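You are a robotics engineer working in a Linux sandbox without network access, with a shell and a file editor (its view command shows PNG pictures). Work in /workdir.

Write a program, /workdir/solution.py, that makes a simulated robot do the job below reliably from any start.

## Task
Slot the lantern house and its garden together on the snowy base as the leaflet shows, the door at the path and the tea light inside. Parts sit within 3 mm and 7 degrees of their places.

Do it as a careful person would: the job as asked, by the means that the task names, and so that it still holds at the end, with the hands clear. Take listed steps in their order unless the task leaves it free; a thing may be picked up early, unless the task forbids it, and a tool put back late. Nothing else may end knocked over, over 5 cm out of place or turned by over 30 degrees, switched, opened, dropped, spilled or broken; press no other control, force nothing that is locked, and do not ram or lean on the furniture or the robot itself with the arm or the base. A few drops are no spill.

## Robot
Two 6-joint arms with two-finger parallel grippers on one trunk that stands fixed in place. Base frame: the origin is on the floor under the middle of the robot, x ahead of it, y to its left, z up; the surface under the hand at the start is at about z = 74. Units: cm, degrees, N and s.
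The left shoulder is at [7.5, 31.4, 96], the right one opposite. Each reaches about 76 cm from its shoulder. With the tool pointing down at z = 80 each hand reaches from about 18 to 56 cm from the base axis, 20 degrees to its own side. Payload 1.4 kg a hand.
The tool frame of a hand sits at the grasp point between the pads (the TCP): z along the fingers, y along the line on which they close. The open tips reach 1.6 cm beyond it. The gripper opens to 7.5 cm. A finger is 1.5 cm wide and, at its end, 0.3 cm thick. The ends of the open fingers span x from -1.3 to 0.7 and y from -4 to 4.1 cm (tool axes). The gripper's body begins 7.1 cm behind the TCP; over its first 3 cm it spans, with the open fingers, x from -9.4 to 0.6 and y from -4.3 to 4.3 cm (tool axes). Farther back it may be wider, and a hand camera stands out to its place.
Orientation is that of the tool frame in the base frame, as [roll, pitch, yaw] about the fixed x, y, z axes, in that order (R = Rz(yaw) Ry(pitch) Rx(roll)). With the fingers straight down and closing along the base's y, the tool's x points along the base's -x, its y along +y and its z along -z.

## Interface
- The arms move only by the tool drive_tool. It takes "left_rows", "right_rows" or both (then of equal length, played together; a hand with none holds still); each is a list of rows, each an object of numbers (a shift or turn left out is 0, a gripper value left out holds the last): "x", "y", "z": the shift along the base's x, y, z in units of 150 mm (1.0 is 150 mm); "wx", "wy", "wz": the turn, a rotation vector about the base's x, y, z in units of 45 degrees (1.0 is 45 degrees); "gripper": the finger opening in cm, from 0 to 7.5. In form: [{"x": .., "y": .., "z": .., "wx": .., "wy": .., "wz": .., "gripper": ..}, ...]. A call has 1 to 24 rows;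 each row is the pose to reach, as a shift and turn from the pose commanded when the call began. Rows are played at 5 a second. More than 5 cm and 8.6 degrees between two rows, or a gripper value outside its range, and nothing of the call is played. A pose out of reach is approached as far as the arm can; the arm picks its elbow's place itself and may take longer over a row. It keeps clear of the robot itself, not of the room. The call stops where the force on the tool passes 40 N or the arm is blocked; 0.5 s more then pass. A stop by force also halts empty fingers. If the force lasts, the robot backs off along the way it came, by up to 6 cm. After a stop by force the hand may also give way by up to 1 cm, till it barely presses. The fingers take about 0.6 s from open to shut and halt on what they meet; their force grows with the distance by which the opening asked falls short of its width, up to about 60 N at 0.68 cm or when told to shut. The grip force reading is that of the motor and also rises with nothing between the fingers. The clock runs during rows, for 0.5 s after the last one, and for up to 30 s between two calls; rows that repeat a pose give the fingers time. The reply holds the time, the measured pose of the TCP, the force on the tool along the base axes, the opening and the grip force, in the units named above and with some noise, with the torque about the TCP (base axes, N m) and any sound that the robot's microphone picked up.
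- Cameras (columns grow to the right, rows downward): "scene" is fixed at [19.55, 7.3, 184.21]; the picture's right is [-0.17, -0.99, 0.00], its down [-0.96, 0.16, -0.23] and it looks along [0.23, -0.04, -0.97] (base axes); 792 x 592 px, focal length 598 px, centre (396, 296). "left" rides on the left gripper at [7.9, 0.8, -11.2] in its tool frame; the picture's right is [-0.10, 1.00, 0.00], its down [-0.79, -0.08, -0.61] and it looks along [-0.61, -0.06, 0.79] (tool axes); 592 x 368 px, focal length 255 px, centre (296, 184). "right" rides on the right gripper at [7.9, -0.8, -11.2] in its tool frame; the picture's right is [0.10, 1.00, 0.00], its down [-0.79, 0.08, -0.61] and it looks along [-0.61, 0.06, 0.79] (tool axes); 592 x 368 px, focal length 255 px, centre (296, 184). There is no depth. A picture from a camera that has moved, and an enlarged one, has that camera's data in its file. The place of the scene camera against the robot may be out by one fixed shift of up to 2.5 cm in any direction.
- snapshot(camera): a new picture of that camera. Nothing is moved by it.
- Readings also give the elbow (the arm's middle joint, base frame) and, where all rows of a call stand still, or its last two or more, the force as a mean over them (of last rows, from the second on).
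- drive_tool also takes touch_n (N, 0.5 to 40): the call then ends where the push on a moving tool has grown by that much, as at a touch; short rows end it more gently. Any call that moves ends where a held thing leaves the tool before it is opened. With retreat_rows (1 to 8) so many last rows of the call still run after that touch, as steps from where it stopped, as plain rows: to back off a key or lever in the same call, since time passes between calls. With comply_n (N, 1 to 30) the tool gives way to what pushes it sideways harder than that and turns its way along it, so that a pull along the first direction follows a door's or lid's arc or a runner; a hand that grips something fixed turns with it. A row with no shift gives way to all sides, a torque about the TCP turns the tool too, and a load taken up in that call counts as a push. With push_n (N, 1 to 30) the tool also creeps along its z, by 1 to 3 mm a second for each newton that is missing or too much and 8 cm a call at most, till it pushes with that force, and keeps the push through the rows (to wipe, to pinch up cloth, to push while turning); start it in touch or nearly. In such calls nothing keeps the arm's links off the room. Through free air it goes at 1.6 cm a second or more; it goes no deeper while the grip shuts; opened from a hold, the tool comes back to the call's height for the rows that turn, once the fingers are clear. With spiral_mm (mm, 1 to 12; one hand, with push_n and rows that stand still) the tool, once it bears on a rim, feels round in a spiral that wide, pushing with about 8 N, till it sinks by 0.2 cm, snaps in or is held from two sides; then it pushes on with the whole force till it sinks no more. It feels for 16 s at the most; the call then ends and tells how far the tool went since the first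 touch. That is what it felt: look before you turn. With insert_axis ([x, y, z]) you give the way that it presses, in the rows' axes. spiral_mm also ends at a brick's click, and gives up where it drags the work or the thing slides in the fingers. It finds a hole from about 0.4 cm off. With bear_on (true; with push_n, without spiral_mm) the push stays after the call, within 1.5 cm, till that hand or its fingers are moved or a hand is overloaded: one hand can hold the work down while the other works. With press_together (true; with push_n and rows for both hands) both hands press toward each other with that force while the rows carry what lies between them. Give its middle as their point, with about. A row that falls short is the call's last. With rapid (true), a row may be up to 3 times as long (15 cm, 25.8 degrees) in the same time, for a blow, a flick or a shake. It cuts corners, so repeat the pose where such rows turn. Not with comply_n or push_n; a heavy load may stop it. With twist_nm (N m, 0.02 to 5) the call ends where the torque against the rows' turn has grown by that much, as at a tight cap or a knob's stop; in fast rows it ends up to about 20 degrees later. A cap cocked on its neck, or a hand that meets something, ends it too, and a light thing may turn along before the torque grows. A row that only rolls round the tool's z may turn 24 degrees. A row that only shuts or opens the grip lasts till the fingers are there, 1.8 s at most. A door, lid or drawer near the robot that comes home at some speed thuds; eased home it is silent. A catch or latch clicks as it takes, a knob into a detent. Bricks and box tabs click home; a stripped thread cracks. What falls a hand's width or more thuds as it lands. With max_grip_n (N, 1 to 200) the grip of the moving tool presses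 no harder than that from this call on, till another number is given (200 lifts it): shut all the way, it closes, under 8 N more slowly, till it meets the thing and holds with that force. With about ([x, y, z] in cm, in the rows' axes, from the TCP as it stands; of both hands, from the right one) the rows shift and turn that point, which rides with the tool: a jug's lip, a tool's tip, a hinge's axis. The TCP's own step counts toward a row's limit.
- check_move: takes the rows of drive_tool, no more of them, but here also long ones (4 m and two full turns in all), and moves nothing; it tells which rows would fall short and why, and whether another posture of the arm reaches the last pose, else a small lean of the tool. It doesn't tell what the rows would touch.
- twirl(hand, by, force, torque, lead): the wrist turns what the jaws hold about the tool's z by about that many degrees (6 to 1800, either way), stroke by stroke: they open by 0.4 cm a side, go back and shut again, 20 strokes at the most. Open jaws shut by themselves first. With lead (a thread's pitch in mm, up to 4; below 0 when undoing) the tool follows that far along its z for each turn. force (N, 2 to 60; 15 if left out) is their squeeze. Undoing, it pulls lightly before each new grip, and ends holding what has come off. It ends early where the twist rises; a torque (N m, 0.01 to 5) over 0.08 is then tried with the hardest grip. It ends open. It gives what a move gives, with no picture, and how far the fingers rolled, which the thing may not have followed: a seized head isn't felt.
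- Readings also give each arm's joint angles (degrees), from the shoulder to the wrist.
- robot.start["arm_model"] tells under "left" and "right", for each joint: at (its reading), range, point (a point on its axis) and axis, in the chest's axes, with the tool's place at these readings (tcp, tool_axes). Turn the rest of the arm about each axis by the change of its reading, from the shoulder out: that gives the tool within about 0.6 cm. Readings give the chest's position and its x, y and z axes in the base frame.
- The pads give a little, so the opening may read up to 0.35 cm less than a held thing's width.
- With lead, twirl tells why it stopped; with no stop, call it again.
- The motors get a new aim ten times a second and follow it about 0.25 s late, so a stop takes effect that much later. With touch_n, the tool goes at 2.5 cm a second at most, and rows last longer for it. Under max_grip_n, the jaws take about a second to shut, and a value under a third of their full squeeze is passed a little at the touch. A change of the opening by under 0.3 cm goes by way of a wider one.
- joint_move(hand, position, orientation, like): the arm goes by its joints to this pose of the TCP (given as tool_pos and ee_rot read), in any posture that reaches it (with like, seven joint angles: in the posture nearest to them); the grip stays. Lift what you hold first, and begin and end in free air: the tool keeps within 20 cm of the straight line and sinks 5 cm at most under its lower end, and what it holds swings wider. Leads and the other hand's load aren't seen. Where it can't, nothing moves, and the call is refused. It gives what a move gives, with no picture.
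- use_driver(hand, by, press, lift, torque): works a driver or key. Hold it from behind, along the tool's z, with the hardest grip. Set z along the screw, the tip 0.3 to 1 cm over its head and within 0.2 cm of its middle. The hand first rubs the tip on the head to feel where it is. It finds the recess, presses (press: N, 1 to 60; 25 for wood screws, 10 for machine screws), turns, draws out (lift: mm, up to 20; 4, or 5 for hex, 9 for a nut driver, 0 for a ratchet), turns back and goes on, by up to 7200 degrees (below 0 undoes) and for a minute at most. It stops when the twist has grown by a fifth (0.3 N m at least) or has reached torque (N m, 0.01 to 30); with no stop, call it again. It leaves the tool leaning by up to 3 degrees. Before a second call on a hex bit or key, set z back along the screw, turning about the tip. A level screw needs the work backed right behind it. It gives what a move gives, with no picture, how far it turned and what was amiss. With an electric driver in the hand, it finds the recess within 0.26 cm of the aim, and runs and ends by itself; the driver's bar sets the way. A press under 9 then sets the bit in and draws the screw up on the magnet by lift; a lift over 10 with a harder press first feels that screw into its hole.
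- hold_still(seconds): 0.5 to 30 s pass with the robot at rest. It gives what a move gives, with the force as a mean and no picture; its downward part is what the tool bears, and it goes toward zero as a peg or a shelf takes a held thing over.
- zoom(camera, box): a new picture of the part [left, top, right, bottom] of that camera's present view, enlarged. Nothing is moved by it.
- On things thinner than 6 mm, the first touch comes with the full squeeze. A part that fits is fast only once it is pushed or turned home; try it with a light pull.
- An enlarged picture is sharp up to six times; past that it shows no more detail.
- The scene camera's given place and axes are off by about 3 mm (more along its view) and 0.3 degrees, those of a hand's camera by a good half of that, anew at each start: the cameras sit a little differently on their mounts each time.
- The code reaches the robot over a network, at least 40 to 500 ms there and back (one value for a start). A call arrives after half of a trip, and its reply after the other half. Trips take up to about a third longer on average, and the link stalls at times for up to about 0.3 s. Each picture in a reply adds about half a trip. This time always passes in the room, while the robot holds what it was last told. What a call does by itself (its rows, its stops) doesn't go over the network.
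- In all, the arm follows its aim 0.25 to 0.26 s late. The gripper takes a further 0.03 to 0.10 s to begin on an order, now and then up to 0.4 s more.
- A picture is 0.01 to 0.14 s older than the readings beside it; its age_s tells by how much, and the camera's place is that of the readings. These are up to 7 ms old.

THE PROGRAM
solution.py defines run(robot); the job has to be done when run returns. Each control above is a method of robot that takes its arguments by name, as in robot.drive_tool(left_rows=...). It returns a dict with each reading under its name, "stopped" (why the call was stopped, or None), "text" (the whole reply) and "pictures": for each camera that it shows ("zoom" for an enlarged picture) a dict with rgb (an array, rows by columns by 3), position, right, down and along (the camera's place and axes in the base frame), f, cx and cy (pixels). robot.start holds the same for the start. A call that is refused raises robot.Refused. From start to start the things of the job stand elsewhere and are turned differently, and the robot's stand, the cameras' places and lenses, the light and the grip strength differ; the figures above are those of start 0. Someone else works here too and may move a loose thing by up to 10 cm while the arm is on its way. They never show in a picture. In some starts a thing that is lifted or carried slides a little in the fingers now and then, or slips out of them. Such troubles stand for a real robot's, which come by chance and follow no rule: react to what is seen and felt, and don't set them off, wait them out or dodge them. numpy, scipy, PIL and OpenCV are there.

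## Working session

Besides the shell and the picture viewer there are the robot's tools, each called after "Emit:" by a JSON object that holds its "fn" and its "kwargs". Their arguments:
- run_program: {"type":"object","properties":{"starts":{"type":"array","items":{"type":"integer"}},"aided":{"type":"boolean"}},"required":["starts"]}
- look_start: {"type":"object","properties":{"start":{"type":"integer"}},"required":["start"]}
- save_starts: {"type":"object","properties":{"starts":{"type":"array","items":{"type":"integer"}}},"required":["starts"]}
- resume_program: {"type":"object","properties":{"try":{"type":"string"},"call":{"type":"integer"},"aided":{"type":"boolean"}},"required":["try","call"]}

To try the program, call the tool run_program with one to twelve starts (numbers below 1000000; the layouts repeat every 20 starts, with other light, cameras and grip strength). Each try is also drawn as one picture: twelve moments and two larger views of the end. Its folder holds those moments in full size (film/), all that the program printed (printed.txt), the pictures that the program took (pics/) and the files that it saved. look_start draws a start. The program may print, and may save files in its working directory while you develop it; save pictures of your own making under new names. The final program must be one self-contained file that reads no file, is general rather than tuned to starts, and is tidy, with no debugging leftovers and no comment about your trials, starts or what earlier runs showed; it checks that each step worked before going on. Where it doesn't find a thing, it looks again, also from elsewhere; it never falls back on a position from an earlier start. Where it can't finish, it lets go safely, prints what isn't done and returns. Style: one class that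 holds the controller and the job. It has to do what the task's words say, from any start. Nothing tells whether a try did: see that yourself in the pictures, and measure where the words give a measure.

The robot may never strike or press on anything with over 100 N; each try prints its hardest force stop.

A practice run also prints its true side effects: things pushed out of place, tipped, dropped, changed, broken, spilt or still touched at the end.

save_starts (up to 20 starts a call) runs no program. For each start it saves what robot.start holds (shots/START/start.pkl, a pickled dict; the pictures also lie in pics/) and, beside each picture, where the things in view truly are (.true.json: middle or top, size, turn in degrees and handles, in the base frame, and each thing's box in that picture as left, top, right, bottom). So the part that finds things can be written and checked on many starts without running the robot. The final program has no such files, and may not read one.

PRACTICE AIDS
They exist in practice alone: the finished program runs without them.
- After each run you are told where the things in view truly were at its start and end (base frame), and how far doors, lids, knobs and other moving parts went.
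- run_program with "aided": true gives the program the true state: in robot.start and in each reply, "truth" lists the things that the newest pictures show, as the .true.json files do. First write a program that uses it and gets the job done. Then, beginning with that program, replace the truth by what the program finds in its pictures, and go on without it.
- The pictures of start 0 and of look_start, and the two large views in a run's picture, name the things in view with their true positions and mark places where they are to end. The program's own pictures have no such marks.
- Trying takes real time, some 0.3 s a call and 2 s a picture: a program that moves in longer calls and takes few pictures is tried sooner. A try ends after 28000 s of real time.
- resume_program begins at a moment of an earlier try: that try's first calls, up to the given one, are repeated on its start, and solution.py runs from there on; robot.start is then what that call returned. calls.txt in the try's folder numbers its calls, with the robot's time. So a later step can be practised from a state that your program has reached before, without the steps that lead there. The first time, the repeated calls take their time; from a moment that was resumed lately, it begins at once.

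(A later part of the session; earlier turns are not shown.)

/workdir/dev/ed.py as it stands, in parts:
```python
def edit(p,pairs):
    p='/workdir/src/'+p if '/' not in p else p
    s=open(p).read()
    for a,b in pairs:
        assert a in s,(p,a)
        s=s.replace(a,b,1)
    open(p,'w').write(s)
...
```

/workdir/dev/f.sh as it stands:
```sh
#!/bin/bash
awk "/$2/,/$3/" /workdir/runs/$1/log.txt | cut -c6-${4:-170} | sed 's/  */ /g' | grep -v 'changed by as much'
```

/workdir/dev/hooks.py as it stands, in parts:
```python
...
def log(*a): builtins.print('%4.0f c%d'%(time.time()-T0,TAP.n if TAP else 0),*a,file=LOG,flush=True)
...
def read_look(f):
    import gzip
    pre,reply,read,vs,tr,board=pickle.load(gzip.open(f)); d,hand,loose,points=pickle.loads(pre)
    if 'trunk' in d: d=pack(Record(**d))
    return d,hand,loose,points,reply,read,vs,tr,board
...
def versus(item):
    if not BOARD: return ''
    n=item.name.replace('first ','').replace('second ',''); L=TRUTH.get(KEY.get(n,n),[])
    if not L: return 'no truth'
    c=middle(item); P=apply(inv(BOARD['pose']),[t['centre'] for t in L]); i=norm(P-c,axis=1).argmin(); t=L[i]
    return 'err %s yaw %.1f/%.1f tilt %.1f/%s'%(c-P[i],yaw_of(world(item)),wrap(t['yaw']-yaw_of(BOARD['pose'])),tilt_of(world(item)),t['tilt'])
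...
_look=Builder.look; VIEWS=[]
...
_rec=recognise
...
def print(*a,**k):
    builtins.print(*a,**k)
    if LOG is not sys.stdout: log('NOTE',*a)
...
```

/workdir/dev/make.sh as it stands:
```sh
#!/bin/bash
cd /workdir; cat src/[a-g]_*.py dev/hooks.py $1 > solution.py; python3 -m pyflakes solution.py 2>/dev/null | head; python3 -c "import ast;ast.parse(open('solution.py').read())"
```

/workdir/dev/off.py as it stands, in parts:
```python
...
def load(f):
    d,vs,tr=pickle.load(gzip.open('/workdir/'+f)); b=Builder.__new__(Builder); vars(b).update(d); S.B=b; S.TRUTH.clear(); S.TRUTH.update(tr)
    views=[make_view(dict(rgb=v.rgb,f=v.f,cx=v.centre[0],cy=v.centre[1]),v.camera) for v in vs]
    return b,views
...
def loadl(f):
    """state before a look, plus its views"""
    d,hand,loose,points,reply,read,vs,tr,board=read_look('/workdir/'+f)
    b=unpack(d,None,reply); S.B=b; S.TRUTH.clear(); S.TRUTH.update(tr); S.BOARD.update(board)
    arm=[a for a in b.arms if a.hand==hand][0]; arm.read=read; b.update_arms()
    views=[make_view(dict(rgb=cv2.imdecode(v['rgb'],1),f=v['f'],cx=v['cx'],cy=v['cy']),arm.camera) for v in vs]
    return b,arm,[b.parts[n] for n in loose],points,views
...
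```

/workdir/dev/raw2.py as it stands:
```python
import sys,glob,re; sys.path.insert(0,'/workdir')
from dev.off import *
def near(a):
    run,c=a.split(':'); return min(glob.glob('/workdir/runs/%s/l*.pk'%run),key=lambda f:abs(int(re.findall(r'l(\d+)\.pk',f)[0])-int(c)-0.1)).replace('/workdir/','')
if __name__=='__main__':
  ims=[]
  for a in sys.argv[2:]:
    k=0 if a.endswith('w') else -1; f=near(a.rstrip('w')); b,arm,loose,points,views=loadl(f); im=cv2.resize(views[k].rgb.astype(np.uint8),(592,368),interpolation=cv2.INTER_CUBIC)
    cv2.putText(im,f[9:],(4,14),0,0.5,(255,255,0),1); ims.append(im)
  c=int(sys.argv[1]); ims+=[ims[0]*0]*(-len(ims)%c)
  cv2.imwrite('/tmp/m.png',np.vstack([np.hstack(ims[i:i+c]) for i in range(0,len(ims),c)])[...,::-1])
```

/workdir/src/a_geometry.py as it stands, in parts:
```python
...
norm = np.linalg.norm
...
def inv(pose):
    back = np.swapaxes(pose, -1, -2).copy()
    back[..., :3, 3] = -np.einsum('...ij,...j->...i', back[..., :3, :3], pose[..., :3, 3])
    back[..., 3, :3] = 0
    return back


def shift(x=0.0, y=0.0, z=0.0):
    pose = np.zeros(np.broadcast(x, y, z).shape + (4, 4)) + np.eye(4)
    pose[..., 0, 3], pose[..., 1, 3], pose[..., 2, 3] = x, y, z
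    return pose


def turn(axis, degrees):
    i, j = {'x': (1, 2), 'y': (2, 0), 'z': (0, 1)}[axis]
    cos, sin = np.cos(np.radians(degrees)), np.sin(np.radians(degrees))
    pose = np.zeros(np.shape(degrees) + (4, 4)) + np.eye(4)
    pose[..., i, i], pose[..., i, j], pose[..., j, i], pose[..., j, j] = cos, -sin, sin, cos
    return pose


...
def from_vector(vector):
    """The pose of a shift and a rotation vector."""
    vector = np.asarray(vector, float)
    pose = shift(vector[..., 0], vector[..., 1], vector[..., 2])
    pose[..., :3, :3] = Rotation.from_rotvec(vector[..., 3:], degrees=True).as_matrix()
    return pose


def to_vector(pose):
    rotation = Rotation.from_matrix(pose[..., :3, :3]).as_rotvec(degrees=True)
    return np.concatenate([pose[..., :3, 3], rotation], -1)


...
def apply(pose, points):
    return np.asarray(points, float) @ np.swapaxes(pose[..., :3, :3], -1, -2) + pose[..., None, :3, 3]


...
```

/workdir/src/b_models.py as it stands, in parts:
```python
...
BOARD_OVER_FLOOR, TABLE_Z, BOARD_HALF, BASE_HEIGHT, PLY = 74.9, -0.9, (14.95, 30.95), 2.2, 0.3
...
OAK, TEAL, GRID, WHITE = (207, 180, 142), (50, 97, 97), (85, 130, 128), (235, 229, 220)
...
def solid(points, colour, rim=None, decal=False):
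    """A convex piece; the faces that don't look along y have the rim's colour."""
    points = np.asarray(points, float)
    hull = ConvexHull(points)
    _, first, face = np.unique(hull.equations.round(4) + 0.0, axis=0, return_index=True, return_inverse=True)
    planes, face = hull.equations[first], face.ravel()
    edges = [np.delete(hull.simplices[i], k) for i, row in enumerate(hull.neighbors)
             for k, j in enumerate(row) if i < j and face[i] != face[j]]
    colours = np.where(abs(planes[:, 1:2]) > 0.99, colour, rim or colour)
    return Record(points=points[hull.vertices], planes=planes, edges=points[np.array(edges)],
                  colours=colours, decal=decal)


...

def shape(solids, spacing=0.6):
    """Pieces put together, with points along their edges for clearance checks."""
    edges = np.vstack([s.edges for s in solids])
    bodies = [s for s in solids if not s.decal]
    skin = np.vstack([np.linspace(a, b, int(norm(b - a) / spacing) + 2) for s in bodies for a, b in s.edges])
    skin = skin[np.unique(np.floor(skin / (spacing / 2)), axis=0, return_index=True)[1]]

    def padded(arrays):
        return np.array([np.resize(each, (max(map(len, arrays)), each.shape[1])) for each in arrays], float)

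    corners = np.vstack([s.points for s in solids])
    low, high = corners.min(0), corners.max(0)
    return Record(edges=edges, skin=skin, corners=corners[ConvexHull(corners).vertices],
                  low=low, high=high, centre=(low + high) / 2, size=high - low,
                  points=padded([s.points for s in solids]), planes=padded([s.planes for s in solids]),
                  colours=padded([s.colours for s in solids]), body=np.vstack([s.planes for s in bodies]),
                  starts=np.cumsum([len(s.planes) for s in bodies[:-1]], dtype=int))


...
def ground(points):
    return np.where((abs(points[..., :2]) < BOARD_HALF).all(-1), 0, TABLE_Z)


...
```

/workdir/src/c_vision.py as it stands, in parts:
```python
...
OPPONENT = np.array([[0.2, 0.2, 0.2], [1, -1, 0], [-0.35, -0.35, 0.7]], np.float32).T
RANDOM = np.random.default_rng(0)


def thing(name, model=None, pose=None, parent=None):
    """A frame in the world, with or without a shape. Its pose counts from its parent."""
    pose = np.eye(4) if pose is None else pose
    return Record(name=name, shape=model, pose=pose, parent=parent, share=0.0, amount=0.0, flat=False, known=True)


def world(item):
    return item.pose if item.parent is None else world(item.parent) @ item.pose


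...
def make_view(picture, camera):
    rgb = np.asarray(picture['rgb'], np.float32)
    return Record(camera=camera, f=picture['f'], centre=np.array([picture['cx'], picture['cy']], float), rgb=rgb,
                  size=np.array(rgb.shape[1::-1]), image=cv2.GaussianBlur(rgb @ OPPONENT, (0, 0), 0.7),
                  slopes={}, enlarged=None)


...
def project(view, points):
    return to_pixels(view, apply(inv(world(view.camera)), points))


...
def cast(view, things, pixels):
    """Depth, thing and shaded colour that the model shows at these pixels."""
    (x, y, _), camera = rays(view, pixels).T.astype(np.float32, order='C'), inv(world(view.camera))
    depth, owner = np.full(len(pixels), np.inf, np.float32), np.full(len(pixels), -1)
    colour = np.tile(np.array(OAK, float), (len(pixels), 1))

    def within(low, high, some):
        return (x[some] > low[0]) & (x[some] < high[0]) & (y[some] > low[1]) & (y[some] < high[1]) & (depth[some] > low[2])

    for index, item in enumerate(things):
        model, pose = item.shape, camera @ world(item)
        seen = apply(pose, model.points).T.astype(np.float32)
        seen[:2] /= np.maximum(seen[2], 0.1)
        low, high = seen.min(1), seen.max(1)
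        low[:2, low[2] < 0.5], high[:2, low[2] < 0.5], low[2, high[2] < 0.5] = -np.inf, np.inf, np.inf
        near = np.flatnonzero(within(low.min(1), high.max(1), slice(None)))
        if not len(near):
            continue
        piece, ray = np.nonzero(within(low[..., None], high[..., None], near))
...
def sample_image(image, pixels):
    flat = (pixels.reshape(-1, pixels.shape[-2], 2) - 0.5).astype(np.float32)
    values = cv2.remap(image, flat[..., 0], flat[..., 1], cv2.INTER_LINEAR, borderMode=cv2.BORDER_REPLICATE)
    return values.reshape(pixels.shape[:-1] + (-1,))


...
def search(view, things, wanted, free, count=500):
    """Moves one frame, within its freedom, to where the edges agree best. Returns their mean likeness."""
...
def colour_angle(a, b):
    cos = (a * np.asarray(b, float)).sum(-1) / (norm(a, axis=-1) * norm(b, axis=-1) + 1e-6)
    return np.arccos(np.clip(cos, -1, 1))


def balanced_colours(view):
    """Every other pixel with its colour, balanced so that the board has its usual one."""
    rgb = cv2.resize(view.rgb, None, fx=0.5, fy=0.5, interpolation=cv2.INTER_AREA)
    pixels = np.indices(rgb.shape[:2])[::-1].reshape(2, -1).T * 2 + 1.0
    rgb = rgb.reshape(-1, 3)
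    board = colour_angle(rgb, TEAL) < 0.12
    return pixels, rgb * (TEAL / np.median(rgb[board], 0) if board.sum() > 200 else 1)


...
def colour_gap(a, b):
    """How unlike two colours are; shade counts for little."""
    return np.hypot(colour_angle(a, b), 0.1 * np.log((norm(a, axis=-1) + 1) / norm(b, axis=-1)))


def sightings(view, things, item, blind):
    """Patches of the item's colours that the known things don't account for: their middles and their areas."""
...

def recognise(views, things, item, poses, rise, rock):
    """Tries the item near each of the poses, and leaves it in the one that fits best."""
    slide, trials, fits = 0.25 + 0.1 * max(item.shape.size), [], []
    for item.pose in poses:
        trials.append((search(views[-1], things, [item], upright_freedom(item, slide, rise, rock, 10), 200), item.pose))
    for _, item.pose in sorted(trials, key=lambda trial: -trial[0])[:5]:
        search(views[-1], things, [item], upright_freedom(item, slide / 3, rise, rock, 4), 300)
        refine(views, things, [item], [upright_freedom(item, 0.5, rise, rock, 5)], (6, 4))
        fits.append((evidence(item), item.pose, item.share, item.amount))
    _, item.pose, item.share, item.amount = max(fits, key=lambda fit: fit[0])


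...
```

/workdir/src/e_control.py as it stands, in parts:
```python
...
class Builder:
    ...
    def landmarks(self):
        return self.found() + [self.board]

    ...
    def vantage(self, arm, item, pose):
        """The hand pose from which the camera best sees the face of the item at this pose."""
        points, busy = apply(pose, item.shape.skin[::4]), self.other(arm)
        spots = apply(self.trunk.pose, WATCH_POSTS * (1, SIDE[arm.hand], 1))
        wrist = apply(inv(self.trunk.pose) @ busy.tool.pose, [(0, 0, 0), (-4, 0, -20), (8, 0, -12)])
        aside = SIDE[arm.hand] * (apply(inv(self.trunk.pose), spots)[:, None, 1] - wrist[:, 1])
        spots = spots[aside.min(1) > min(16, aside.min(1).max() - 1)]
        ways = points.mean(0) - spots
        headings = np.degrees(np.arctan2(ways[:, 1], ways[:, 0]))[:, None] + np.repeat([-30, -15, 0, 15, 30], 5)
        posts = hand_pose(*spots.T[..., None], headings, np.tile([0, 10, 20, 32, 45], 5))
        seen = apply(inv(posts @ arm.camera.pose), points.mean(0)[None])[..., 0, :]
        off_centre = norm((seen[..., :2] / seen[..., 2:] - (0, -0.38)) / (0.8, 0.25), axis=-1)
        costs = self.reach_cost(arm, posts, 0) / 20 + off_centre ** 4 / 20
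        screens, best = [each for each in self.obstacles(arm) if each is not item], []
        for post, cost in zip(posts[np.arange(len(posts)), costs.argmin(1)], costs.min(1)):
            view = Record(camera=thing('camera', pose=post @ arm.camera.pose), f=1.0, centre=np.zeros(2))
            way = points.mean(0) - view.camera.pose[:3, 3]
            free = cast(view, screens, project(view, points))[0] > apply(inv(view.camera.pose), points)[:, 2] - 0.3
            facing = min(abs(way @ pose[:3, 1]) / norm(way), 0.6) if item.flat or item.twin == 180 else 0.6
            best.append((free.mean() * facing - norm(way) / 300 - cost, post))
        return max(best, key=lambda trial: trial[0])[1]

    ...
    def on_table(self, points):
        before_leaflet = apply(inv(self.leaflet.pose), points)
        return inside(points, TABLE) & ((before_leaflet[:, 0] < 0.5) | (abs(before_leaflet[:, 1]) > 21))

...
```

```bash
cd /workdir && bash dev/f.sh 025_start73 "c507 STEP" "c588 NOTE" 190 | grep -v hover | head -70; grep -n "def snowman_shape" -A12 src/b_models.py
```

```text
c507 STEP snowman HANDOVER left 9.0 [ 0. 0.22 1.67 -54.34 54.34 77.6 ] w 3.0 [-10.21 0.62 17.17 32.1 -14.19 -22.51] [ 0. 0. 4.3 0. -0. 0. ]
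c512 look left True [ 0.1 -0.03 -0.14 0.37 0.51 0.15] board 0.92/1089
c512 snowman 0.70/232 [ 0. -0.32 -0.02 -7.17 0.89 -2.12] err [-0.02 -0.01 -0.13] yaw -90.1/-90.0 tilt 107.9/104
c516 look left True [ 0.07 0.02 0.01 0.08 0.16 -0.03] board 0.66/1462
c516 snowman 0.47/239 [-0.02 0. 0.02 -0.92 0.29 -0.29] err [-0.05 -0.01 -0.09] yaw -89.8/-90.0 tilt 106.9/104
c519 look left True [0.02 0.08 0.02 0.12 0.11 0.02] board 0.69/1434
c519 snowman 0.39/218 [ 0. -0.02 -0.02 0.25 -0.01 0.13] err [-0.03 -0.01 -0.11] yaw -89.8/-90.0 tilt 107.2/104
c520 feel left 0.06 F [0.0, 0.8, 1.7]
c523 look left True [ 0.03 0.06 -0.01 0.05 0.12 -0.12] board 0.62/1241
c523 snowman 0.22/183 [ 0.02 -0.05 -0.01 -1.65 -0.76 0.29] err [-0.02 0.01 -0.07] yaw -90.6/-90.0 tilt 105.6/104
c524 closed gap 2.84
c525 feel left 0.13 F [0.0, -0.4, -0.8]
c529 look left True [-0.25 0.16 0.13 0.21 -0.41 0.05] board 0.97/537
c529 snowman 0.73/267 [-0.15 0.03 -0.15 -0.34 0.18 0.54] err [-0.09 -0.15 0.07] yaw -25.3/-25.0 tilt 35.0/33
c533 look right True [-0.06 0.01 -0.02 0.12 -0.23 -0.01] board 0.89/1237
c533 snowman 0.50/479 [-0. 0.01 0.02 -0.08 0.01 -0.02] err [-0.05 -0.05 0.12] yaw -25.5/-25.0 tilt 34.8/33
c537 look right True [-0.05 -0.12 -0.03 0.12 -0.13 0.04] board 0.88/1160
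c537 snowman 0.48/507 [ 0. 0. 0. -0.01 -0.01 0.07] err [-0.04 -0.05 0.12] yaw -25.4/-25.0 tilt 34.8/33
c540 look right True [-0.01 -0.02 -0. -0.05 -0.02 -0.13] board 0.88/1068
c540 snowman 0.50/494 [ 0. -0. -0. 0.01 -0.01 -0.04] err [-0.05 -0.05 0.12] yaw -25.4/-25.0 tilt 34.8/33
c541 feel left 0.08 F [-0.3, -1.2, 0.0]
c543 look right True [-0.02 -0.06 -0. -0.06 -0.04 0.01] board 0.87/932
c543 snowman 0.41/329 [ 0.01 -0.03 -0.03 0.08 -0.14 -0.32] err [-0.04 -0.07 0.07] yaw -25.8/-25.0 tilt 34.9/33
c544 closed gap 0.24
c547 STEP snowman HANDOVER right 14.7 [-0. 0. 4.27 0. 0.36 0. ] w 0.3 [ -8.6 0.2 12.01 15.52 -45.91 81.05] [-0.31 0. 3.2 0. 90. 0. ]
c550 look right True [ 0.04 0.02 -0.02 -0.22 0.26 0.15] board 0.72/847
c550 snowman 0.29/239 [-0.06 0.05 0.02 0.22 0.26 -0.15] err [-0.05 -0. 0. ] yaw 91.5/91.0 tilt 42.1/42
c554 look left True [ 0.02 0.12 -0.02 0.04 -0.38 -0.01] board 0.97/855
c554 snowman 0.15/134 [0. 0. 0. 0. 0. 0.] err [-0.04 0.01 0. ] yaw 91.5/91.0 tilt 42.1/42
c558 look left True [-0.03 0.06 -0.04 0.14 -0.3 -0.03] board 0.98/737
c558 snowman 0.18/135 [0. 0. 0. 0. 0. 0.] err [-0.04 -0.09 0. ] yaw 91.5/91.0 tilt 42.1/42
c561 look left True [-0.06 0.07 0.07 0.03 -0.15 -0.1 ] board 0.99/680
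c561 snowman 0.17/140 [-0. 0. 0. 0. 0. 0.] err [-0.04 -0.08 0.01] yaw 91.5/91.0 tilt 42.1/42
c562 feel left 0.14 F [-0.7, 0.2, 1.4]
c564 look left True [ 0.04 0.04 -0.05 0.06 -0.16 0.1 ] board 0.98/490
c564 snowman 0.12/152 [ 0. -0. 0. 0. 0. 0.] err [-0.03 -0.07 0.02] yaw 91.5/91.0 tilt 42.1/42
c565 closed gap 0.27
c568 STEP snowman HANDOVER left 10.9 [-0.44 0. 3.13 0. 89.63 0. ] w 0.3 [ -9.2 2.86 16.94 24.89 -36.21 72.37] [ 0. 0. 5.45 -15.69 -15.69 -89. ]
c571 look left True [ 0.15 -0.02 0.12 0.18 -0.2 0.15] board 0.98/629
c571 snowman 0.71/149 [-0.11 -0.03 0.15 -0.15 -0.2 0.18] err [-0.07 0.05 0.03] yaw 76.6/76.0 tilt 40.9/40
c575 look right True [-0. 0.05 -0.1 0.12 -0.23 -0.08] board 0.93/895
c575 snowman 0.71/197 [-0.07 0.12 0.06 2.19 0.44 -0.35] err [-0.08 -0.12 0.11] yaw 76.2/76.0 tilt 40.3/40
c579 look right True [ 0.02 -0.1 0.01 0.1 -0.1 -0.04] board 0.94/902
c579 snowman 0.70/200 [ 0.01 0.01 0.01 0.19 -0.04 0. ] err [-0.07 -0.13 0.12] yaw 76.2/76.0 tilt 40.4/40
c582 look right True [ 0.01 -0.02 -0.04 0.02 -0.02 -0.02] board 0.94/830
c582 snowman 0.75/174 [ 0.03 0. -0.01 0.07 0.01 0. ] err [-0.07 -0.1 0.12] yaw 76.2/76.0 tilt 40.4/40
c583 feel left 0.07 F [-2.3, -1.3, -0.1]
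c585 look right True [ 0.01 -0.05 -0.01 0.03 -0.12 -0.07] board 0.93/638
c585 snowman 0.61/153 [ 0.01 0. -0.01 0.1 -0.15 -0.01] err [-0.06 -0.09 0.12] yaw 76.1/76.0 tilt 40.5/40
c586 ! stopped in row 1 (right hand): the held thing left the tool
c586 closed gap 0.02
c588 NOTE the fingers missed the snowman; looking round
128:def snowman_shape():
129-    return shape([tab(0.9, WHITE), ply(ellipse(0, 2.05, 1.5, 1.5, 20), WHITE), ply(ellipse(0, 4.15, 1.05, 1.05), WHITE),
130-                  ply(rectangle(-0.95, 0.95, 5, 5.25), BLACK), ply(rectangle(-0.6, 0.6, 5.25, 6.4), BLACK),
131-                  printed(symmetric([(0.75, 3.15), (0.7, 3.52)]), RED)])
132-
133-
134-def light_shape():
135-    flame = [(x, y, z) for x, y in ellipse(0, 0, 0.36, 0.36, 8) for z in (2.3, 2.65)] + [(0, 0, 3.45), (0, 0, 1.6)]
136-    return shape([prism(ellipse(0, 0, 1.8, 1.8, 24), 2, 0, 1.6, WHITE), solid(flame, FLAME)])
137-
138-
139-ROOF_INSIDE, ROOF_RIDGE, CHIMNEY_X = 4.59, 5.01, 2.0
140-
```

```bash
cd /workdir && python3 dev/raw2.py 3 025_start73:512 025_start73:529 025_start73:533 025_start73:550 025_start73:571 025_start73:579 | tail -3; python3 - <<'E'
import sys; sys.path.insert(0,'/workdir')
from dev.raw2 import *
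for c in (512,529,533,550,571,579):
    b,arm,loose,points,views=loadl(near('025_start73:%d'%c)); print(c,(inv(world(loose[0]))@world(arm.camera))[:3,3].round(1))
E
```

```text
512 [-0.9 15.6 11.2]
529 [-0.9  8.6 14. ]
533 [-7.9 -1.2 25.6]
550 [-7.8 -0.6 16.9]
571 [12.3  0.9 11.2]
579 [-1.  12.7 17. ]
```

View /tmp/m.png

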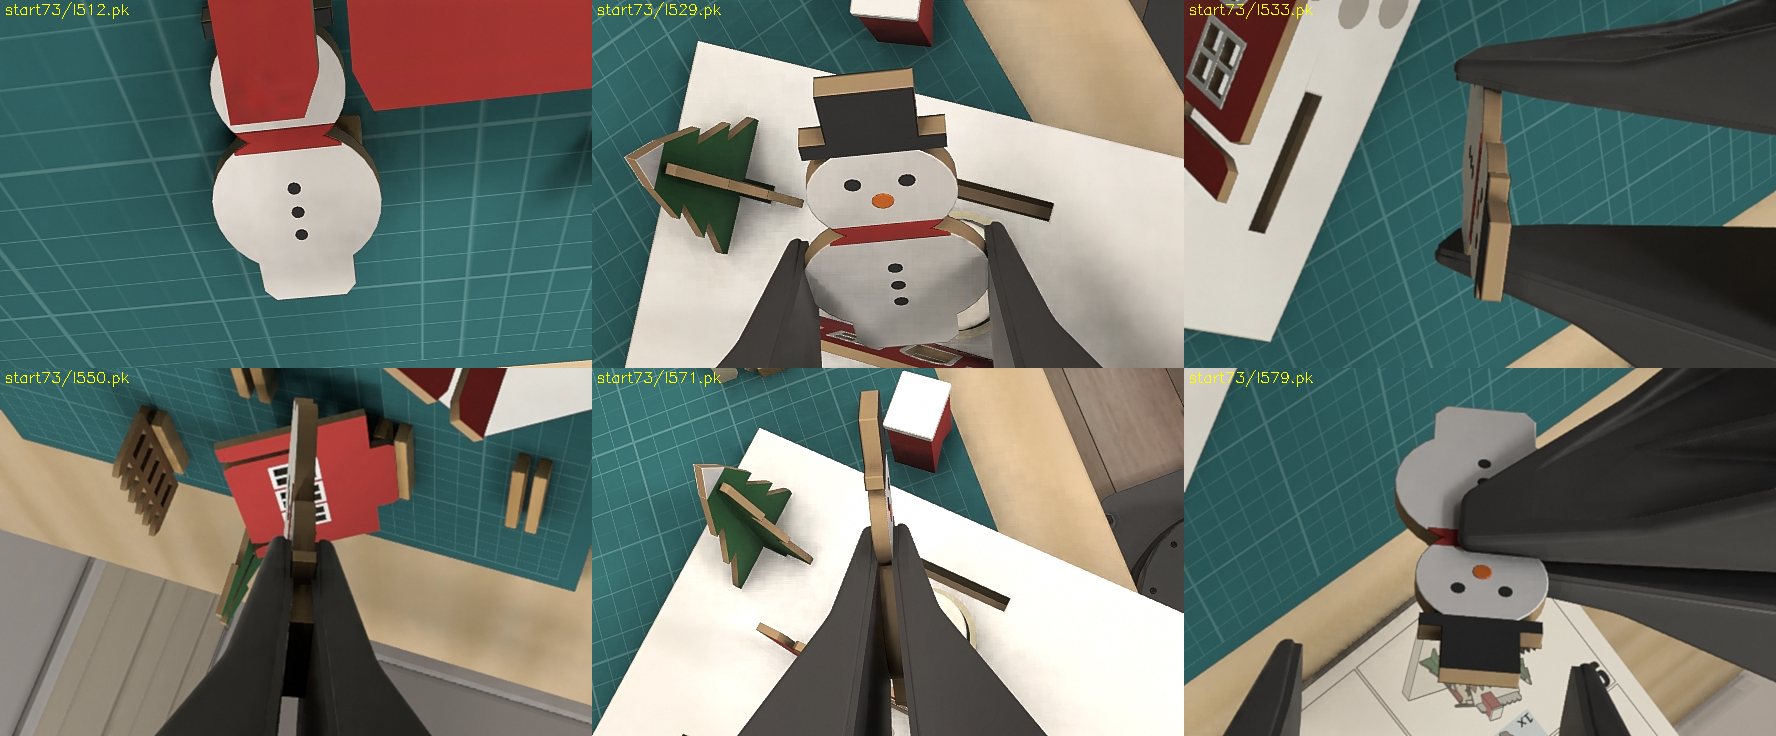

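```bash
cd /workdir && cp -r src src_v4 && sed -n 1,104p src/a_geometry.py | grep -v '^\s*$' | head -100; sed -n 231,249p src/b_models.py; ls runs/025_start72/pics | sed -n '1,6p'; cat runs/025_start72/pics/$(ls runs/025_start72/pics | grep zoom.json | head -1) | cut -c1-400
```

```text
"""Builds the lantern house on its snowy base, step by step as the leaflet shows.
Every part has a solid model. The models are fitted to the edges in the pictures, which gives the
places of the parts and the true place of each hand; each grasp and insertion is aimed by that.
Units: cm and degrees. Poses are 4 x 4 matrices.
"""
from collections import Counter
from itertools import product
from types import SimpleNamespace as Record
import cv2
import numpy as np
from scipy import ndimage
from scipy.linalg import block_diag
from scipy.optimize import least_squares
from scipy.spatial import ConvexHull, KDTree
from scipy.spatial.transform import Rotation
# ---------------------------------------------------------------------------------------- poses
norm = np.linalg.norm
AROUND, NO_POINTS = np.r_[np.eye(3), -np.eye(3)], np.zeros((0, 3))
def inv(pose):
    back = np.swapaxes(pose, -1, -2).copy()
    back[..., :3, 3] = -np.einsum('...ij,...j->...i', back[..., :3, :3], pose[..., :3, 3])
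    back[..., 3, :3] = 0
    return back
def shift(x=0.0, y=0.0, z=0.0):
    pose = np.zeros(np.broadcast(x, y, z).shape + (4, 4)) + np.eye(4)
    pose[..., 0, 3], pose[..., 1, 3], pose[..., 2, 3] = x, y, z
    return pose
def turn(axis, degrees):
    i, j = {'x': (1, 2), 'y': (2, 0), 'z': (0, 1)}[axis]
    cos, sin = np.cos(np.radians(degrees)), np.sin(np.radians(degrees))
    pose = np.zeros(np.shape(degrees) + (4, 4)) + np.eye(4)
    pose[..., i, i], pose[..., i, j], pose[..., j, i], pose[..., j, j] = cos, -sin, sin, cos
    return pose
def planar(x, y, z, yaw):
    return shift(x, y, z) @ turn('z', yaw)
def raised(pose, height):
    return shift(z=height) @ pose
def from_vector(vector):
    """The pose of a shift and a rotation vector."""
    vector = np.asarray(vector, float)
    pose = shift(vector[..., 0], vector[..., 1], vector[..., 2])
    pose[..., :3, :3] = Rotation.from_rotvec(vector[..., 3:], degrees=True).as_matrix()
    return pose
def to_vector(pose):
    rotation = Rotation.from_matrix(pose[..., :3, :3]).as_rotvec(degrees=True)
    return np.concatenate([pose[..., :3, 3], rotation], -1)
def tidy(pose):
    return from_vector(to_vector(pose))
def apply(pose, points):
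    return np.asarray(points, float) @ np.swapaxes(pose[..., :3, :3], -1, -2) + pose[..., None, :3, 3]
def yaw_of(pose):
    return np.degrees(np.arctan2(pose[..., 1, 0], pose[..., 0, 0]))
def tilt_of(pose):
    return np.degrees(np.arccos(np.clip(pose[..., 2, 2], -1, 1)))
def wrap(degrees):
    return (degrees + 180) % 360 - 180
def apart(a, b):
    """Distance and angle between two poses."""
    vector = to_vector(inv(a) @ b)
    return norm(vector[..., :3], axis=-1), norm(vector[..., 3:], axis=-1)
def between(start, goal, shares):
    """Poses at these shares of the straight way."""
    vector = to_vector(inv(start) @ goal)
    return start @ from_vector(np.outer(shares, vector))
def row_shares(start, goal, step, degrees):
    distance, angle = apart(start, goal)
    count = int(max(1, np.ceil(distance / step), np.ceil(angle / degrees)))
    return np.arange(1, count + 1) / count

def inside(points, area, margin=0.0):
    return ((points[..., :2] > area[0] + margin) & (points[..., :2] < area[1] - margin)).all(-1)


def ground(points):
    return np.where((abs(points[..., :2]) < BOARD_HALF).all(-1), 0, TABLE_Z)


def distance_to(model, points, limit=3.0):
    """The least distance of each set of points from a shape; above the limit it is only a lower bound."""
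    distance = np.maximum(model.low - points, points - model.high).max(-1)
    near = distance < limit
    if near.any():
        beyond = model.body.astype(np.float32) @ np.c_[points[near], np.ones(near.sum())].T.astype(np.float32)
        distance[near] = np.maximum(distance[near], np.min([piece.max(0) for piece in np.split(beyond, model.starts)], 0))
    return distance.min(-1)


000_left.json
000_left.png
000_right.json
000_right.png
000_scene.json
000_scene.png
{"position": [17.62, 47.81, 107.66], "right": [0.0857, 0.9952, 0.0481], "down": [0.3797, -0.0773, 0.9218], "along": [0.9211, -0.0607, -0.3844], "f": 807.7, "cx": 296.0, "cy": 269.7, "age_s": 0.094}
```

```bash
cd /workdir && cat > /tmp/e4.py <<'E'
import sys; sys.path.insert(0,'/workdir')
from dev.ed import *
edit('a_geometry.py',[("norm = np.linalg.norm\n","norm, RANDOM = np.linalg.norm, np.random.default_rng(0)\n")])
edit('b_models.py',[("""                  colours=colours, decal=decal)
""","""                  colours=colours, decal=decal, triangles=points[hull.simplices], face=face)
"""),
("def shape(solids, spacing=0.6):",'''def surface_dots(solids, count=300):
    """Points strewn evenly over the outside, with their normals and colours, and the area that each stands for."""
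    corners, normals, colours = map(np.vstack, zip(*[(s.triangles, s.planes[s.face, :3], s.colours[s.face]) for s in solids]))
    areas = np.cumsum(norm(np.cross(corners[:, 1] - corners[:, 0], corners[:, 2] - corners[:, 0]), axis=1) / 2)
    chosen = np.searchsorted(areas, (np.arange(count) + 0.5) * areas[-1] / count)
    points = np.einsum('nk,nkj->nj', RANDOM.dirichlet([1, 1, 1], count), corners[chosen]) + 0.002 * normals[chosen]
    bare = np.all([(np.c_[points, np.ones(count)] @ s.planes.T).max(1) > 0 for s in solids], 0)
    palette, tones = np.unique(colours[chosen[bare]], axis=0, return_inverse=True)
    return Record(points=points[bare], normals=normals[chosen[bare]], palette=palette, tones=tones.ravel(),
                  area=areas[-1] / count)


def shape(solids, spacing=0.6):'''),
("centre=(low + high) / 2, size=high - low,\n","centre=(low + high) / 2, size=high - low, dots=surface_dots(solids),\n")])
edit('c_vision.py',[("RANDOM = np.random.default_rng(0)\n",""),
("""                  slopes={}, enlarged=None)
""",'''                  slopes={}, enlarged=None, screens=[])


def frozen(view, screens):
    """The view as it stays when the camera has moved on, with the screens that stood in it."""
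    camera, *screens = [thing(item.name, item.shape, world(item)) for item in [view.camera] + screens]
    return Record(**{**vars(view), 'camera': camera, 'screens': screens})
'''),
("""    for index, item in enumerate(things):
        model, pose = item.shape, camera @ world(item)""","""    for index, item in enumerate(things + view.screens):
        model, pose = item.shape, camera @ world(item)"""),
('''def balanced_colours(view):
    """Every other pixel with its colour, balanced so that the board has its usual one."""
''','''def balance(view):
    """The factors that give the board its usual colour."""
    rgb = view.rgb[::2, ::2].reshape(-1, 3)
    board = colour_angle(rgb, TEAL) < 0.12
    return TEAL / np.median(rgb[board], 0) if board.sum() > 200 else 1


def balanced_colours(view):
    """Every other pixel with its colour."""
'''),
("""    rgb = rgb.reshape(-1, 3)
    board = colour_angle(rgb, TEAL) < 0.12
    return pixels, rgb * (TEAL / np.median(rgb[board], 0) if board.sum() > 200 else 1)
""","""    return pixels, rgb.reshape(-1, 3) * balance(view)
"""),
("def recognise(views, things, item, poses, rise, rock):",'''def colour_clue(view, things, model, spot):
    """The view round a spot, at five pixels a cm: how deep the known things lie, and how strongly each pixel speaks
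    for each of the model's colours rather than for them, sharp and blurred."""
    half, distance = int(3 * max(model.size)) + 20, apply(inv(world(view.camera)), [spot])[0, 2]
    scale, middle_pixel = 5 * max(distance, 5) / view.f, project(view, [spot])[0]
    clue = Record(camera=view.camera, screens=view.screens, f=view.f * scale, centre=(view.centre - middle_pixel) * scale + half)
    grid = np.indices((2 * half, 2 * half))[::-1].transpose(1, 2, 0) + 0.5
    pixels = (grid - half) / scale + middle_pixel
    rgb = sample_image(view.rgb, pixels) * balance(view)
    depth, _, expected = (a.reshape(grid.shape[:2] + a.shape[1:]) for a in cast(clue, things, grid.reshape(-1, 2)))
    shown = ((pixels > 0) & (pixels < view.size) & (abs(grid - half) < half - 1)).all(-1)
    known = ndimage.maximum_filter(np.exp(-(colour_gap(rgb, expected) / 0.09) ** 2), 3)
    own = np.exp(-(colour_gap(rgb, model.dots.palette[:, None, None]) / 0.09) ** 2)
    odds = np.log((own + 0.05) / (known + 0.15)).clip(-1.5, 1.5).astype(np.float32)
    clue.depth, clue.odds = depth * shown, [ndimage.gaussian_filter(odds, (0, blur, blur)) for blur in (0, 2)]
    return clue


def colour_merit(clues, model, poses, rough=False):
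    """For each pose, the odds summed over what is seen of the model, and that area."""
    some, total, area = slice(None, None, 1 + rough), 0, 0
    points, normals, tones = model.dots.points[some], model.dots.normals[some], model.dots.tones[some]
    for clue in clues:
        relative = inv(world(clue.camera)) @ poses
        x, y, z = relative[:, :3].transpose(1, 0, 2).astype(np.float32) @ np.c_[points, np.ones(len(points))].T.astype(np.float32)
        z = np.maximum(z, 1)
        column, row = ((at + clue.f * a / z).clip(0, len(clue.depth) - 1).astype(np.int16) for at, a in zip(clue.centre, (x, y)))
        facing = np.maximum(inv(relative)[:, :3, 3] @ normals.T - (points * normals).sum(1), 0)
        weight = facing / z ** 3 * (z < clue.depth[row, column] + 0.4) * (clue.f / 5) ** 2 * model.dots.area * some.step
        total, area = total + (weight * clue.odds[rough][tones, row, column]).sum(1), area + weight.sum(1)
    return total, area


def likely_poses(clues, item, spot):
    """A few poses near the spot, in any turn, in which the item covers what has its colours."""
    model, floor, count = item.shape, ground(spot), 16000
    eye, centre = world(clues[-1].camera)[:3, 3], shift(*model.centre)
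    rocks = from_vector(RANDOM.normal(size=(count, 6)) * RANDOM.choice([3, 12, 40, 200], (count, 1)) * [0, 0, 0, 1, 1, 0])
    turns = turn('z', RANDOM.uniform(0, 360, count)) @ rocks @ RANDOM.choice(item.rests, count) @ inv(centre)
    heights = floor + RANDOM.choice([0, 0, 0.8, BASE_HEIGHT], count) - apply(turns, model.corners)[..., 2].min(1)
    places = eye + np.outer((heights - eye[2]) / (spot[2] - eye[2]), spot - eye)
    poses = shift(*(places + RANDOM.normal(size=(count, 3)) * [1, 1, 0] * max(model.size) / 6).T) @ turns

    def merit(tries, rough):
        above = apply(tries, model.corners)[..., 2].min(1) - floor
        return colour_merit(clues, model, tries, rough)[0] - max(model.size) * np.maximum(0.05 * above, -2 * above)

    merits = merit(poses, True)
    for keep, spread in ((300, 0.8), (200, 0.6), (100, 0.45), (60, 0.3), (40, 0.2), (30, 0.12)):
        steps = RANDOM.normal(size=(keep, 6000 // keep, 6)) * spread * np.repeat([1, 100 / max(model.size)], 3)
        steps[:, 0] = 0
        tries = poses[np.argsort(-merits)[:keep], None] @ centre @ from_vector(steps) @ inv(centre)
        merits = merit(tries.reshape(-1, 4, 4), spread > 0.4).reshape(keep, -1)
        poses, merits = tries[np.arange(keep), merits.argmax(1)], merits.max(1)
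    best = []
    for pose in poses[np.argsort(-merits)]:
        twins = apply(pose @ turn('z', np.array([0, 180 * item.flat])), model.skin)
        if all(norm(twins - apply(other, model.skin), axis=2).mean(1).min() > 0.7 for other in best):
            best.append(pose)
    return best[:8]


def recognise(views, things, item, poses, rise, rock):''')])
edit('e_control.py',[("f=1.0, centre=np.zeros(2))","f=1.0, centre=np.zeros(2), screens=[])")])
E
python3 /tmp/e4.py && bash dev/make.sh && cat > dev/lost.py <<'E'
import sys,re,glob,time; sys.path.insert(0,'/workdir')
from dev.raw2 import *
def cases(run):
    """(item name, [wide look files of the survey after each loss])"""
    L=open('/workdir/runs/%s/log.txt'%run).read().split('\n'); out=[]
    for i,l in enumerate(L):
        m=re.search(r'c(\d+) NOTE the (.*) slipped',l)
        if m:
            fs=[]
            for k in L[i+1:]:
                if 'STEP' in k or 'NOTE' in k: break
                mm=re.search(r'c(\d+) +look',k)
                if mm:
                    f='runs/%s/l%03d.pk'%(run,int(mm[1]))
                    if read_look('/workdir/'+f)[3] is None: fs.append(f)
            out.append((m[2],fs))
    return out
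def glance(f,name):
    b,arm,loose,points,views=loadl(f); it=b.parts[name]; it.known=False; it.parent=None
    b.picture=lambda a:views[0]; v=S._look(b,arm,[i for i in loose if i is not it],None)
    return b,arm,it,(frozen(v,[p for a in b.arms for p in [a.tool]+a.fingers]) if v else None)
def zooms(f,gl):
    run=f.split('/')[1]; c=int(re.findall(r'l(\d+)\.pk',f)[0]); calls={int(l.split()[0]):l.split()[-1] for l in open('/workdir/runs/%s/calls.txt'%run) if l[0].isdigit()}
    out=[]
    while calls.get(c+1) in('zoom','snapshot'):
        c+=1
        for p in glob.glob('/workdir/runs/%s/pics/%03d_zoom*.json'%(run,c)):
            d=json.load(open(p)); d['rgb']=cv2.imread(p[:-4]+'png')[...,::-1]; v=make_view(d,gl.camera); v.screens=gl.screens; out.append(v)
    return out
import json
if __name__=='__main__':
  S.LOG=open('/dev/null','w'); ims=[]
  for run in sys.argv[1:]:
    for name,fs in cases(run):
        G=[]
        for f in fs[:2]:
            b,arm,it,g=glance(f,name)
            if g: G.append(g)
        if not G: continue
        hint=to_vector(it.pose); th=b.landmarks()+[b.leaflet]; t=time.time(); res=[]
        spots,areas=sightings(G[-1],th,it,[b.leaflet]); spots=spots[np.argsort(-areas)]; spots=spots[b.on_table(spots)][:2]
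        for spot in spots:
            clues=[colour_clue(g,th,it.shape,spot) for g in G]; P=likely_poses(clues,it,spot); m,a=colour_merit(clues,it.shape,np.array(P))
            it.pose=P[0]; v0=versus(it); S._rec(G,th+[it],it,P,0.3,5); m2,a2=colour_merit(clues,it.shape,it.pose[None])
            print(run[-2:],fs[0][-6:-3],name,len(G),'m %.0f/%.0f'%(m[0],a[0]),v0[:30],'|| %.2f/%d m %.0f/%.0f'%(it.share,it.amount,m2[0],a2[0]),versus(it),'%.0fs'%(time.time()-t),flush=True)
        if not len(spots): print(run,name,'no spots')
E
export OMP_NUM_THREADS=1; (python3 dev/lost.py 025_start72 025_start73 025_start75 > /tmp/a.txt 2>&1 & python3 dev/lost.py 025_start76 025_start78 025_start79 > /tmp/b.txt 2>&1; wait); cat /tmp/a.txt /tmp/b.txt | cut -c1-190 | tail -50
```

```text
/workdir/solution.py:857: RuntimeWarning: invalid value encountered in multiply
  clue.depth, clue.odds = depth * shown, [ndimage.gaussian_filter(odds, (0, blur, blur)) for blur in (0, 2)]
Traceback (most recent call last):
  File "/workdir/dev/lost.py", line 43, in <module>
    clues=[colour_clue(g,th,it.shape,spot) for g in G]; P=likely_poses(clues,it,spot); m,a=colour_merit(clues,it.shape,np.array(P))
                                                          ~~~~~~~~~~~~^^^^^^^^^^^^^^^
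  File "/workdir/solution.py", line 894, in likely_poses
    tries = poses[np.argsort(-merits)[:keep], None] @ centre @ from_vector(steps) @ inv(centre)
                                                               ~~~~~~~~~~~^^^^^^^
  File "/workdir/solution.py", line 58, in from_vector
    pose[..., :3, :3] = Rotation.from_rotvec(vector[..., 3:], degrees=True).as_matrix()
                        ~~~~~~~~~~~~~~~~~~~~^^^^^^^^^^^^^^^^^^^^^^^^^^^^^^^
  File "scipy/spatial/transform/_rotation.pyx", line 1280, in scipy.spatial.transform._rotation.Rotation.from_rotvec
ValueError: Expected `rot_vec` to have shape (3,) or (N, 3), got (300, 20, 3)
/workdir/solution.py:857: RuntimeWarning: invalid value encountered in multiply
  clue.depth, clue.odds = depth * shown, [ndimage.gaussian_filter(odds, (0, blur, blur)) for blur in (0, 2)]
Traceback (most recent call last):
  File "/workdir/dev/lost.py", line 43, in <module>
    clues=[colour_clue(g,th,it.shape,spot) for g in G]; P=likely_poses(clues,it,spot); m,a=colour_merit(clues,it.shape,np.array(P))
                                                          ~~~~~~~~~~~~^^^^^^^^^^^^^^^
  File "/workdir/solution.py", line 894, in likely_poses
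    tries = poses[np.argsort(-merits)[:keep], None] @ centre @ from_vector(steps) @ inv(centre)
                                                               ~~~~~~~~~~~^^^^^^^
  File "/workdir/solution.py", line 58, in from_vector
    pose[..., :3, :3] = Rotation.from_rotvec(vector[..., 3:], degrees=True).as_matrix()
                        ~~~~~~~~~~~~~~~~~~~~^^^^^^^^^^^^^^^^^^^^^^^^^^^^^^^
  File "scipy/spatial/transform/_rotation.pyx", line 1280, in scipy.spatial.transform._rotation.Rotation.from_rotvec
ValueError: Expected `rot_vec` to have shape (3,) or (N, 3), got (300, 20, 3)
```

```bash
cd /workdir && cat > /tmp/e5.py <<'E'
import sys; sys.path.insert(0,'/workdir')
from dev.ed import *
edit('c_vision.py',[("= depth * shown, [","= np.where(shown, depth, 0), ["),
("""        steps = RANDOM.normal(size=(keep, 6000 // keep, 6)) * spread * np.repeat([1, 100 / max(model.size)], 3)
        steps[:, 0] = 0
        tries = poses[np.argsort(-merits)[:keep], None] @ centre @ from_vector(steps) @ inv(centre)
""","""        steps = RANDOM.normal(size=(6000, 6)) * spread * np.repeat([1, 100 / max(model.size)], 3)
        steps[::6000 // keep] = 0
        tries = poses[np.argsort(-merits)[:keep], None] @ (centre @ from_vector(steps) @ inv(centre)).reshape(keep, -1, 4, 4)
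""")])
E
python3 /tmp/e5.py && bash dev/make.sh; cat > dev/lost.sh <<'E'
export OMP_NUM_THREADS=1; cd /workdir; (python3 dev/lost.py 025_start72 025_start73 025_start75 > /tmp/a.txt 2>&1 & python3 dev/lost.py 025_start76 025_start78 025_start79 > /tmp/b.txt 2>&1; wait); cat /tmp/a.txt /tmp/b.txt | sed 's/  */ /g' | cut -c1-190 | tail -50
E
bash dev/lost.sh
```

```text
72 279 second gable 2 m 8/44 err [-11.7 -3.4 -2.55] yaw || 0.35/31 m -5/65 err [-11.38 -0.56 -3.09] yaw 146.6/-0.1 tilt 125.2/0 3s
72 279 second gable 2 m 54/89 err [ 0.27 -0.21 -0.21] yaw -1 || 0.54/115 m 42/87 err [ 0.16 -0.71 -0.44] yaw -178.8/-0.1 tilt 4.6/0 6s
72 548 first tabbed half 2 m 29/29 err [ 0.26 -0.54 -0.77] yaw -1 || 0.59/72 m 31/37 err [-0.06 0.04 -0.05] yaw 178.3/-2.1 tilt 64.6/65 2s
72 672 second tabbed half 2 m 35/41 err [-0.02 0.07 -0.13] yaw -8 || 0.21/53 m 31/41 err [ 0.3 -0.03 -0.2 ] yaw -95.0/-90.1 tilt 101.2/97 2s
72 004 fence 2 m -0/6 err [-25.87 -5.95 0.75] yaw || 0.00/17 m -1/4 err [-25.63 -7.65 0.21] yaw -83.6/-153.1 tilt 155.9/0 2s
72 004 fence 2 m 0/0 err [ 33.68 -57.26 -2.02] yaw || 0.00/0 m 0/0 err [ 33.68 -57.26 -2.02] yaw 19.5/-153.1 tilt 85.1/0 5s
73 187 window wall 2 m 140/117 err [-0.21 -0.02 0.48] yaw 92 || 0.95/101 m 125/120 err [-0.38 -0.02 0.64] yaw 92.4/-90.0 tilt 63.4/59 2s
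73 499 snowman 2 m 4/5 err [-7.85 3.17 1.69] yaw 13 || 0.00/0 m 0/0 err [-8.91 4.49 1.64] yaw 167.0/-90.0 tilt 70.0/104 2s
73 499 snowman 2 m -0/2 err [19.34 19.25 0.26] yaw 11 || 0.50/2 m -0/2 err [19.09 20.18 0.4 ] yaw -76.7/-90.0 tilt 124.5/104 4s
73 923 fence 2 m 1/1 err [-0.22 -1.81 -2.62] yaw 17 || 0.00/0 m 1/1 err [-0.22 -1.81 -2.62] yaw 173.4/-47.0 tilt 75.3/21 2s
73 923 fence 2 m 5/6 err [-6.35 16.41 -0.18] yaw 55 || 0.72/34 m 5/6 err [-6.35 16.41 -0.18] yaw 55.2/-47.0 tilt 112.3/21 4s
75 083 tea light 2 m 12/16 err [0.01 0.31 0.32] yaw -52.1 || 0.92/26 m 11/16 err [-0.08 -0.05 0.12] yaw -61.5/176.0 tilt 2.0/0 3s
75 083 tea light 2 m 2/3 err [31.17 37.43 0.87] yaw 66 || 0.14/10 m 0/0 err [32.79 37.38 -0.09] yaw -3.1/176.0 tilt 52.6/0 5s
75 328 second gable 2 m 84/98 err [-0.1 0.12 0.34] yaw -1 || 0.63/84 m 68/97 err [-0.03 0.1 0.14] yaw 0.4/0.0 tilt 1.2/0 3s
75 328 second gable 2 m 0/0 err [ 27.14 -23.79 -5.21] yaw || 0.00/0 m 0/0 err [ 27.14 -23.79 -5.21] yaw -13.1/0.0 tilt 88.9/0 5s
75 428 roof 2 m 191/148 err [-0.01 0.13 -0.14] yaw -9 || 0.88/211 m 181/148 err [-0.02 0.02 0.02] yaw -93.6/-94.0 tilt 0.1/0 2s
75 642 second tabbed half 2 m 24/26 err [-0.8 -0.36 0.28] yaw -2 || 0.53/41 m 20/31 err [-0.15 -0.06 0.12] yaw -24.1/157.0 tilt 89.8/90 2s
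76 165 door wall 2 m 82/97 err [-0.17 0.1 0.19] yaw 16 || 0.97/138 m 68/99 err [-0.12 -0. 0.36] yaw 163.3/-16.0 tilt 103.9/104 2s
76 397 second gable 2 m 2/81 err [-13.09 -3.36 -0.97] yaw || 0.23/72 m -29/85 err [-15.84 -1.83 -1.17] yaw -175.3/-3.0 tilt 127.2/64 3s
76 397 second gable 2 m 7/44 err [ -7.1 -12.6 -1.06] yaw || 0.07/67 m -22/76 err [ -4.96 -10.48 0.18] yaw 15.2/-3.0 tilt 55.0/64 5s
76 637 second tabbed half 2 m 9/12 err [ 2.34 0.73 -3.73] yaw 12 || 0.74/5 m 7/15 err [ 2.21 0.42 -3.66] yaw 121.5/-175.0 tilt 99.7/0 2s
76 803 snowman 2 m 14/23 err [19.99 14.78 -2.38] yaw -1 || 0.54/49 m -11/31 err [20.9 15.28 -2.12] yaw 180.0/-176.0 tilt 118.6/0 3s
76 803 snowman 2 m 0/0 err [ 25.57 -30.55 -4.5 ] yaw || 0.00/0 m 0/0 err [ 25.57 -30.55 -4.5 ] yaw 118.8/-176.0 tilt 98.1/0 5s
78 069 chimney 2 m 15/22 err [ 0.15 -0.22 0.17] yaw -1 || 0.80/44 m 9/25 err [-0.04 0.05 0.03] yaw -178.8/175.0 tilt 1.8/0 1s
025_start78 door wall no spots
78 837 snowman 2 m -1/2 err [34.07 22.35 -2.65] yaw -9 || 0.67/3 m -1/2 err [33.89 19.37 -2.6 ] yaw 93.3/-58.0 tilt 119.3/99 3s
78 837 snowman 2 m -1/2 err [23.93 16.23 -2.26] yaw 93 || 0.00/2 m -1/2 err [23.93 16.23 -2.26] yaw 93.8/-58.0 tilt 124.9/99 5s
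79 238 first gable 2 m 59/109 err [-0.21 -0.04 -0.12] yaw 0. || 0.61/102 m 43/107 err [-0.01 -0.02 0.04] yaw -178.8/0.0 tilt 40.4/36 3s
79 238 first gable 2 m 0/5 err [ 2.52 58.7 -2.93] yaw 53 || 0.00/0 m 0/0 err [ 1.9 56.8 0.2] yaw -172.7/0.0 tilt 44.7/36 5s
79 372 second gable 2 m 14/61 err [ 7.18 51.06 -0.8 ] yaw 40 || 0.12/51 m -16/83 err [ 8.53 48.56 -0.48] yaw 75.9/-90.0 tilt 88.3/17 3s
79 372 second gable 2 m 1/5 err [23.87 61.71 -2. ] yaw -4 || 0.71/3 m 1/7 err [16.02 63.58 6.25] yaw -12.3/-146.0 tilt 46.7/90 5s
79 557 second tabbed half 2 m 41/41 err [-0.06 -0.05 -0.09] yaw -8 || 0.26/61 m 34/43 err [ 0.17 -0.13 -0.18] yaw -90.6/-90.0 tilt 97.3/97 2s
```

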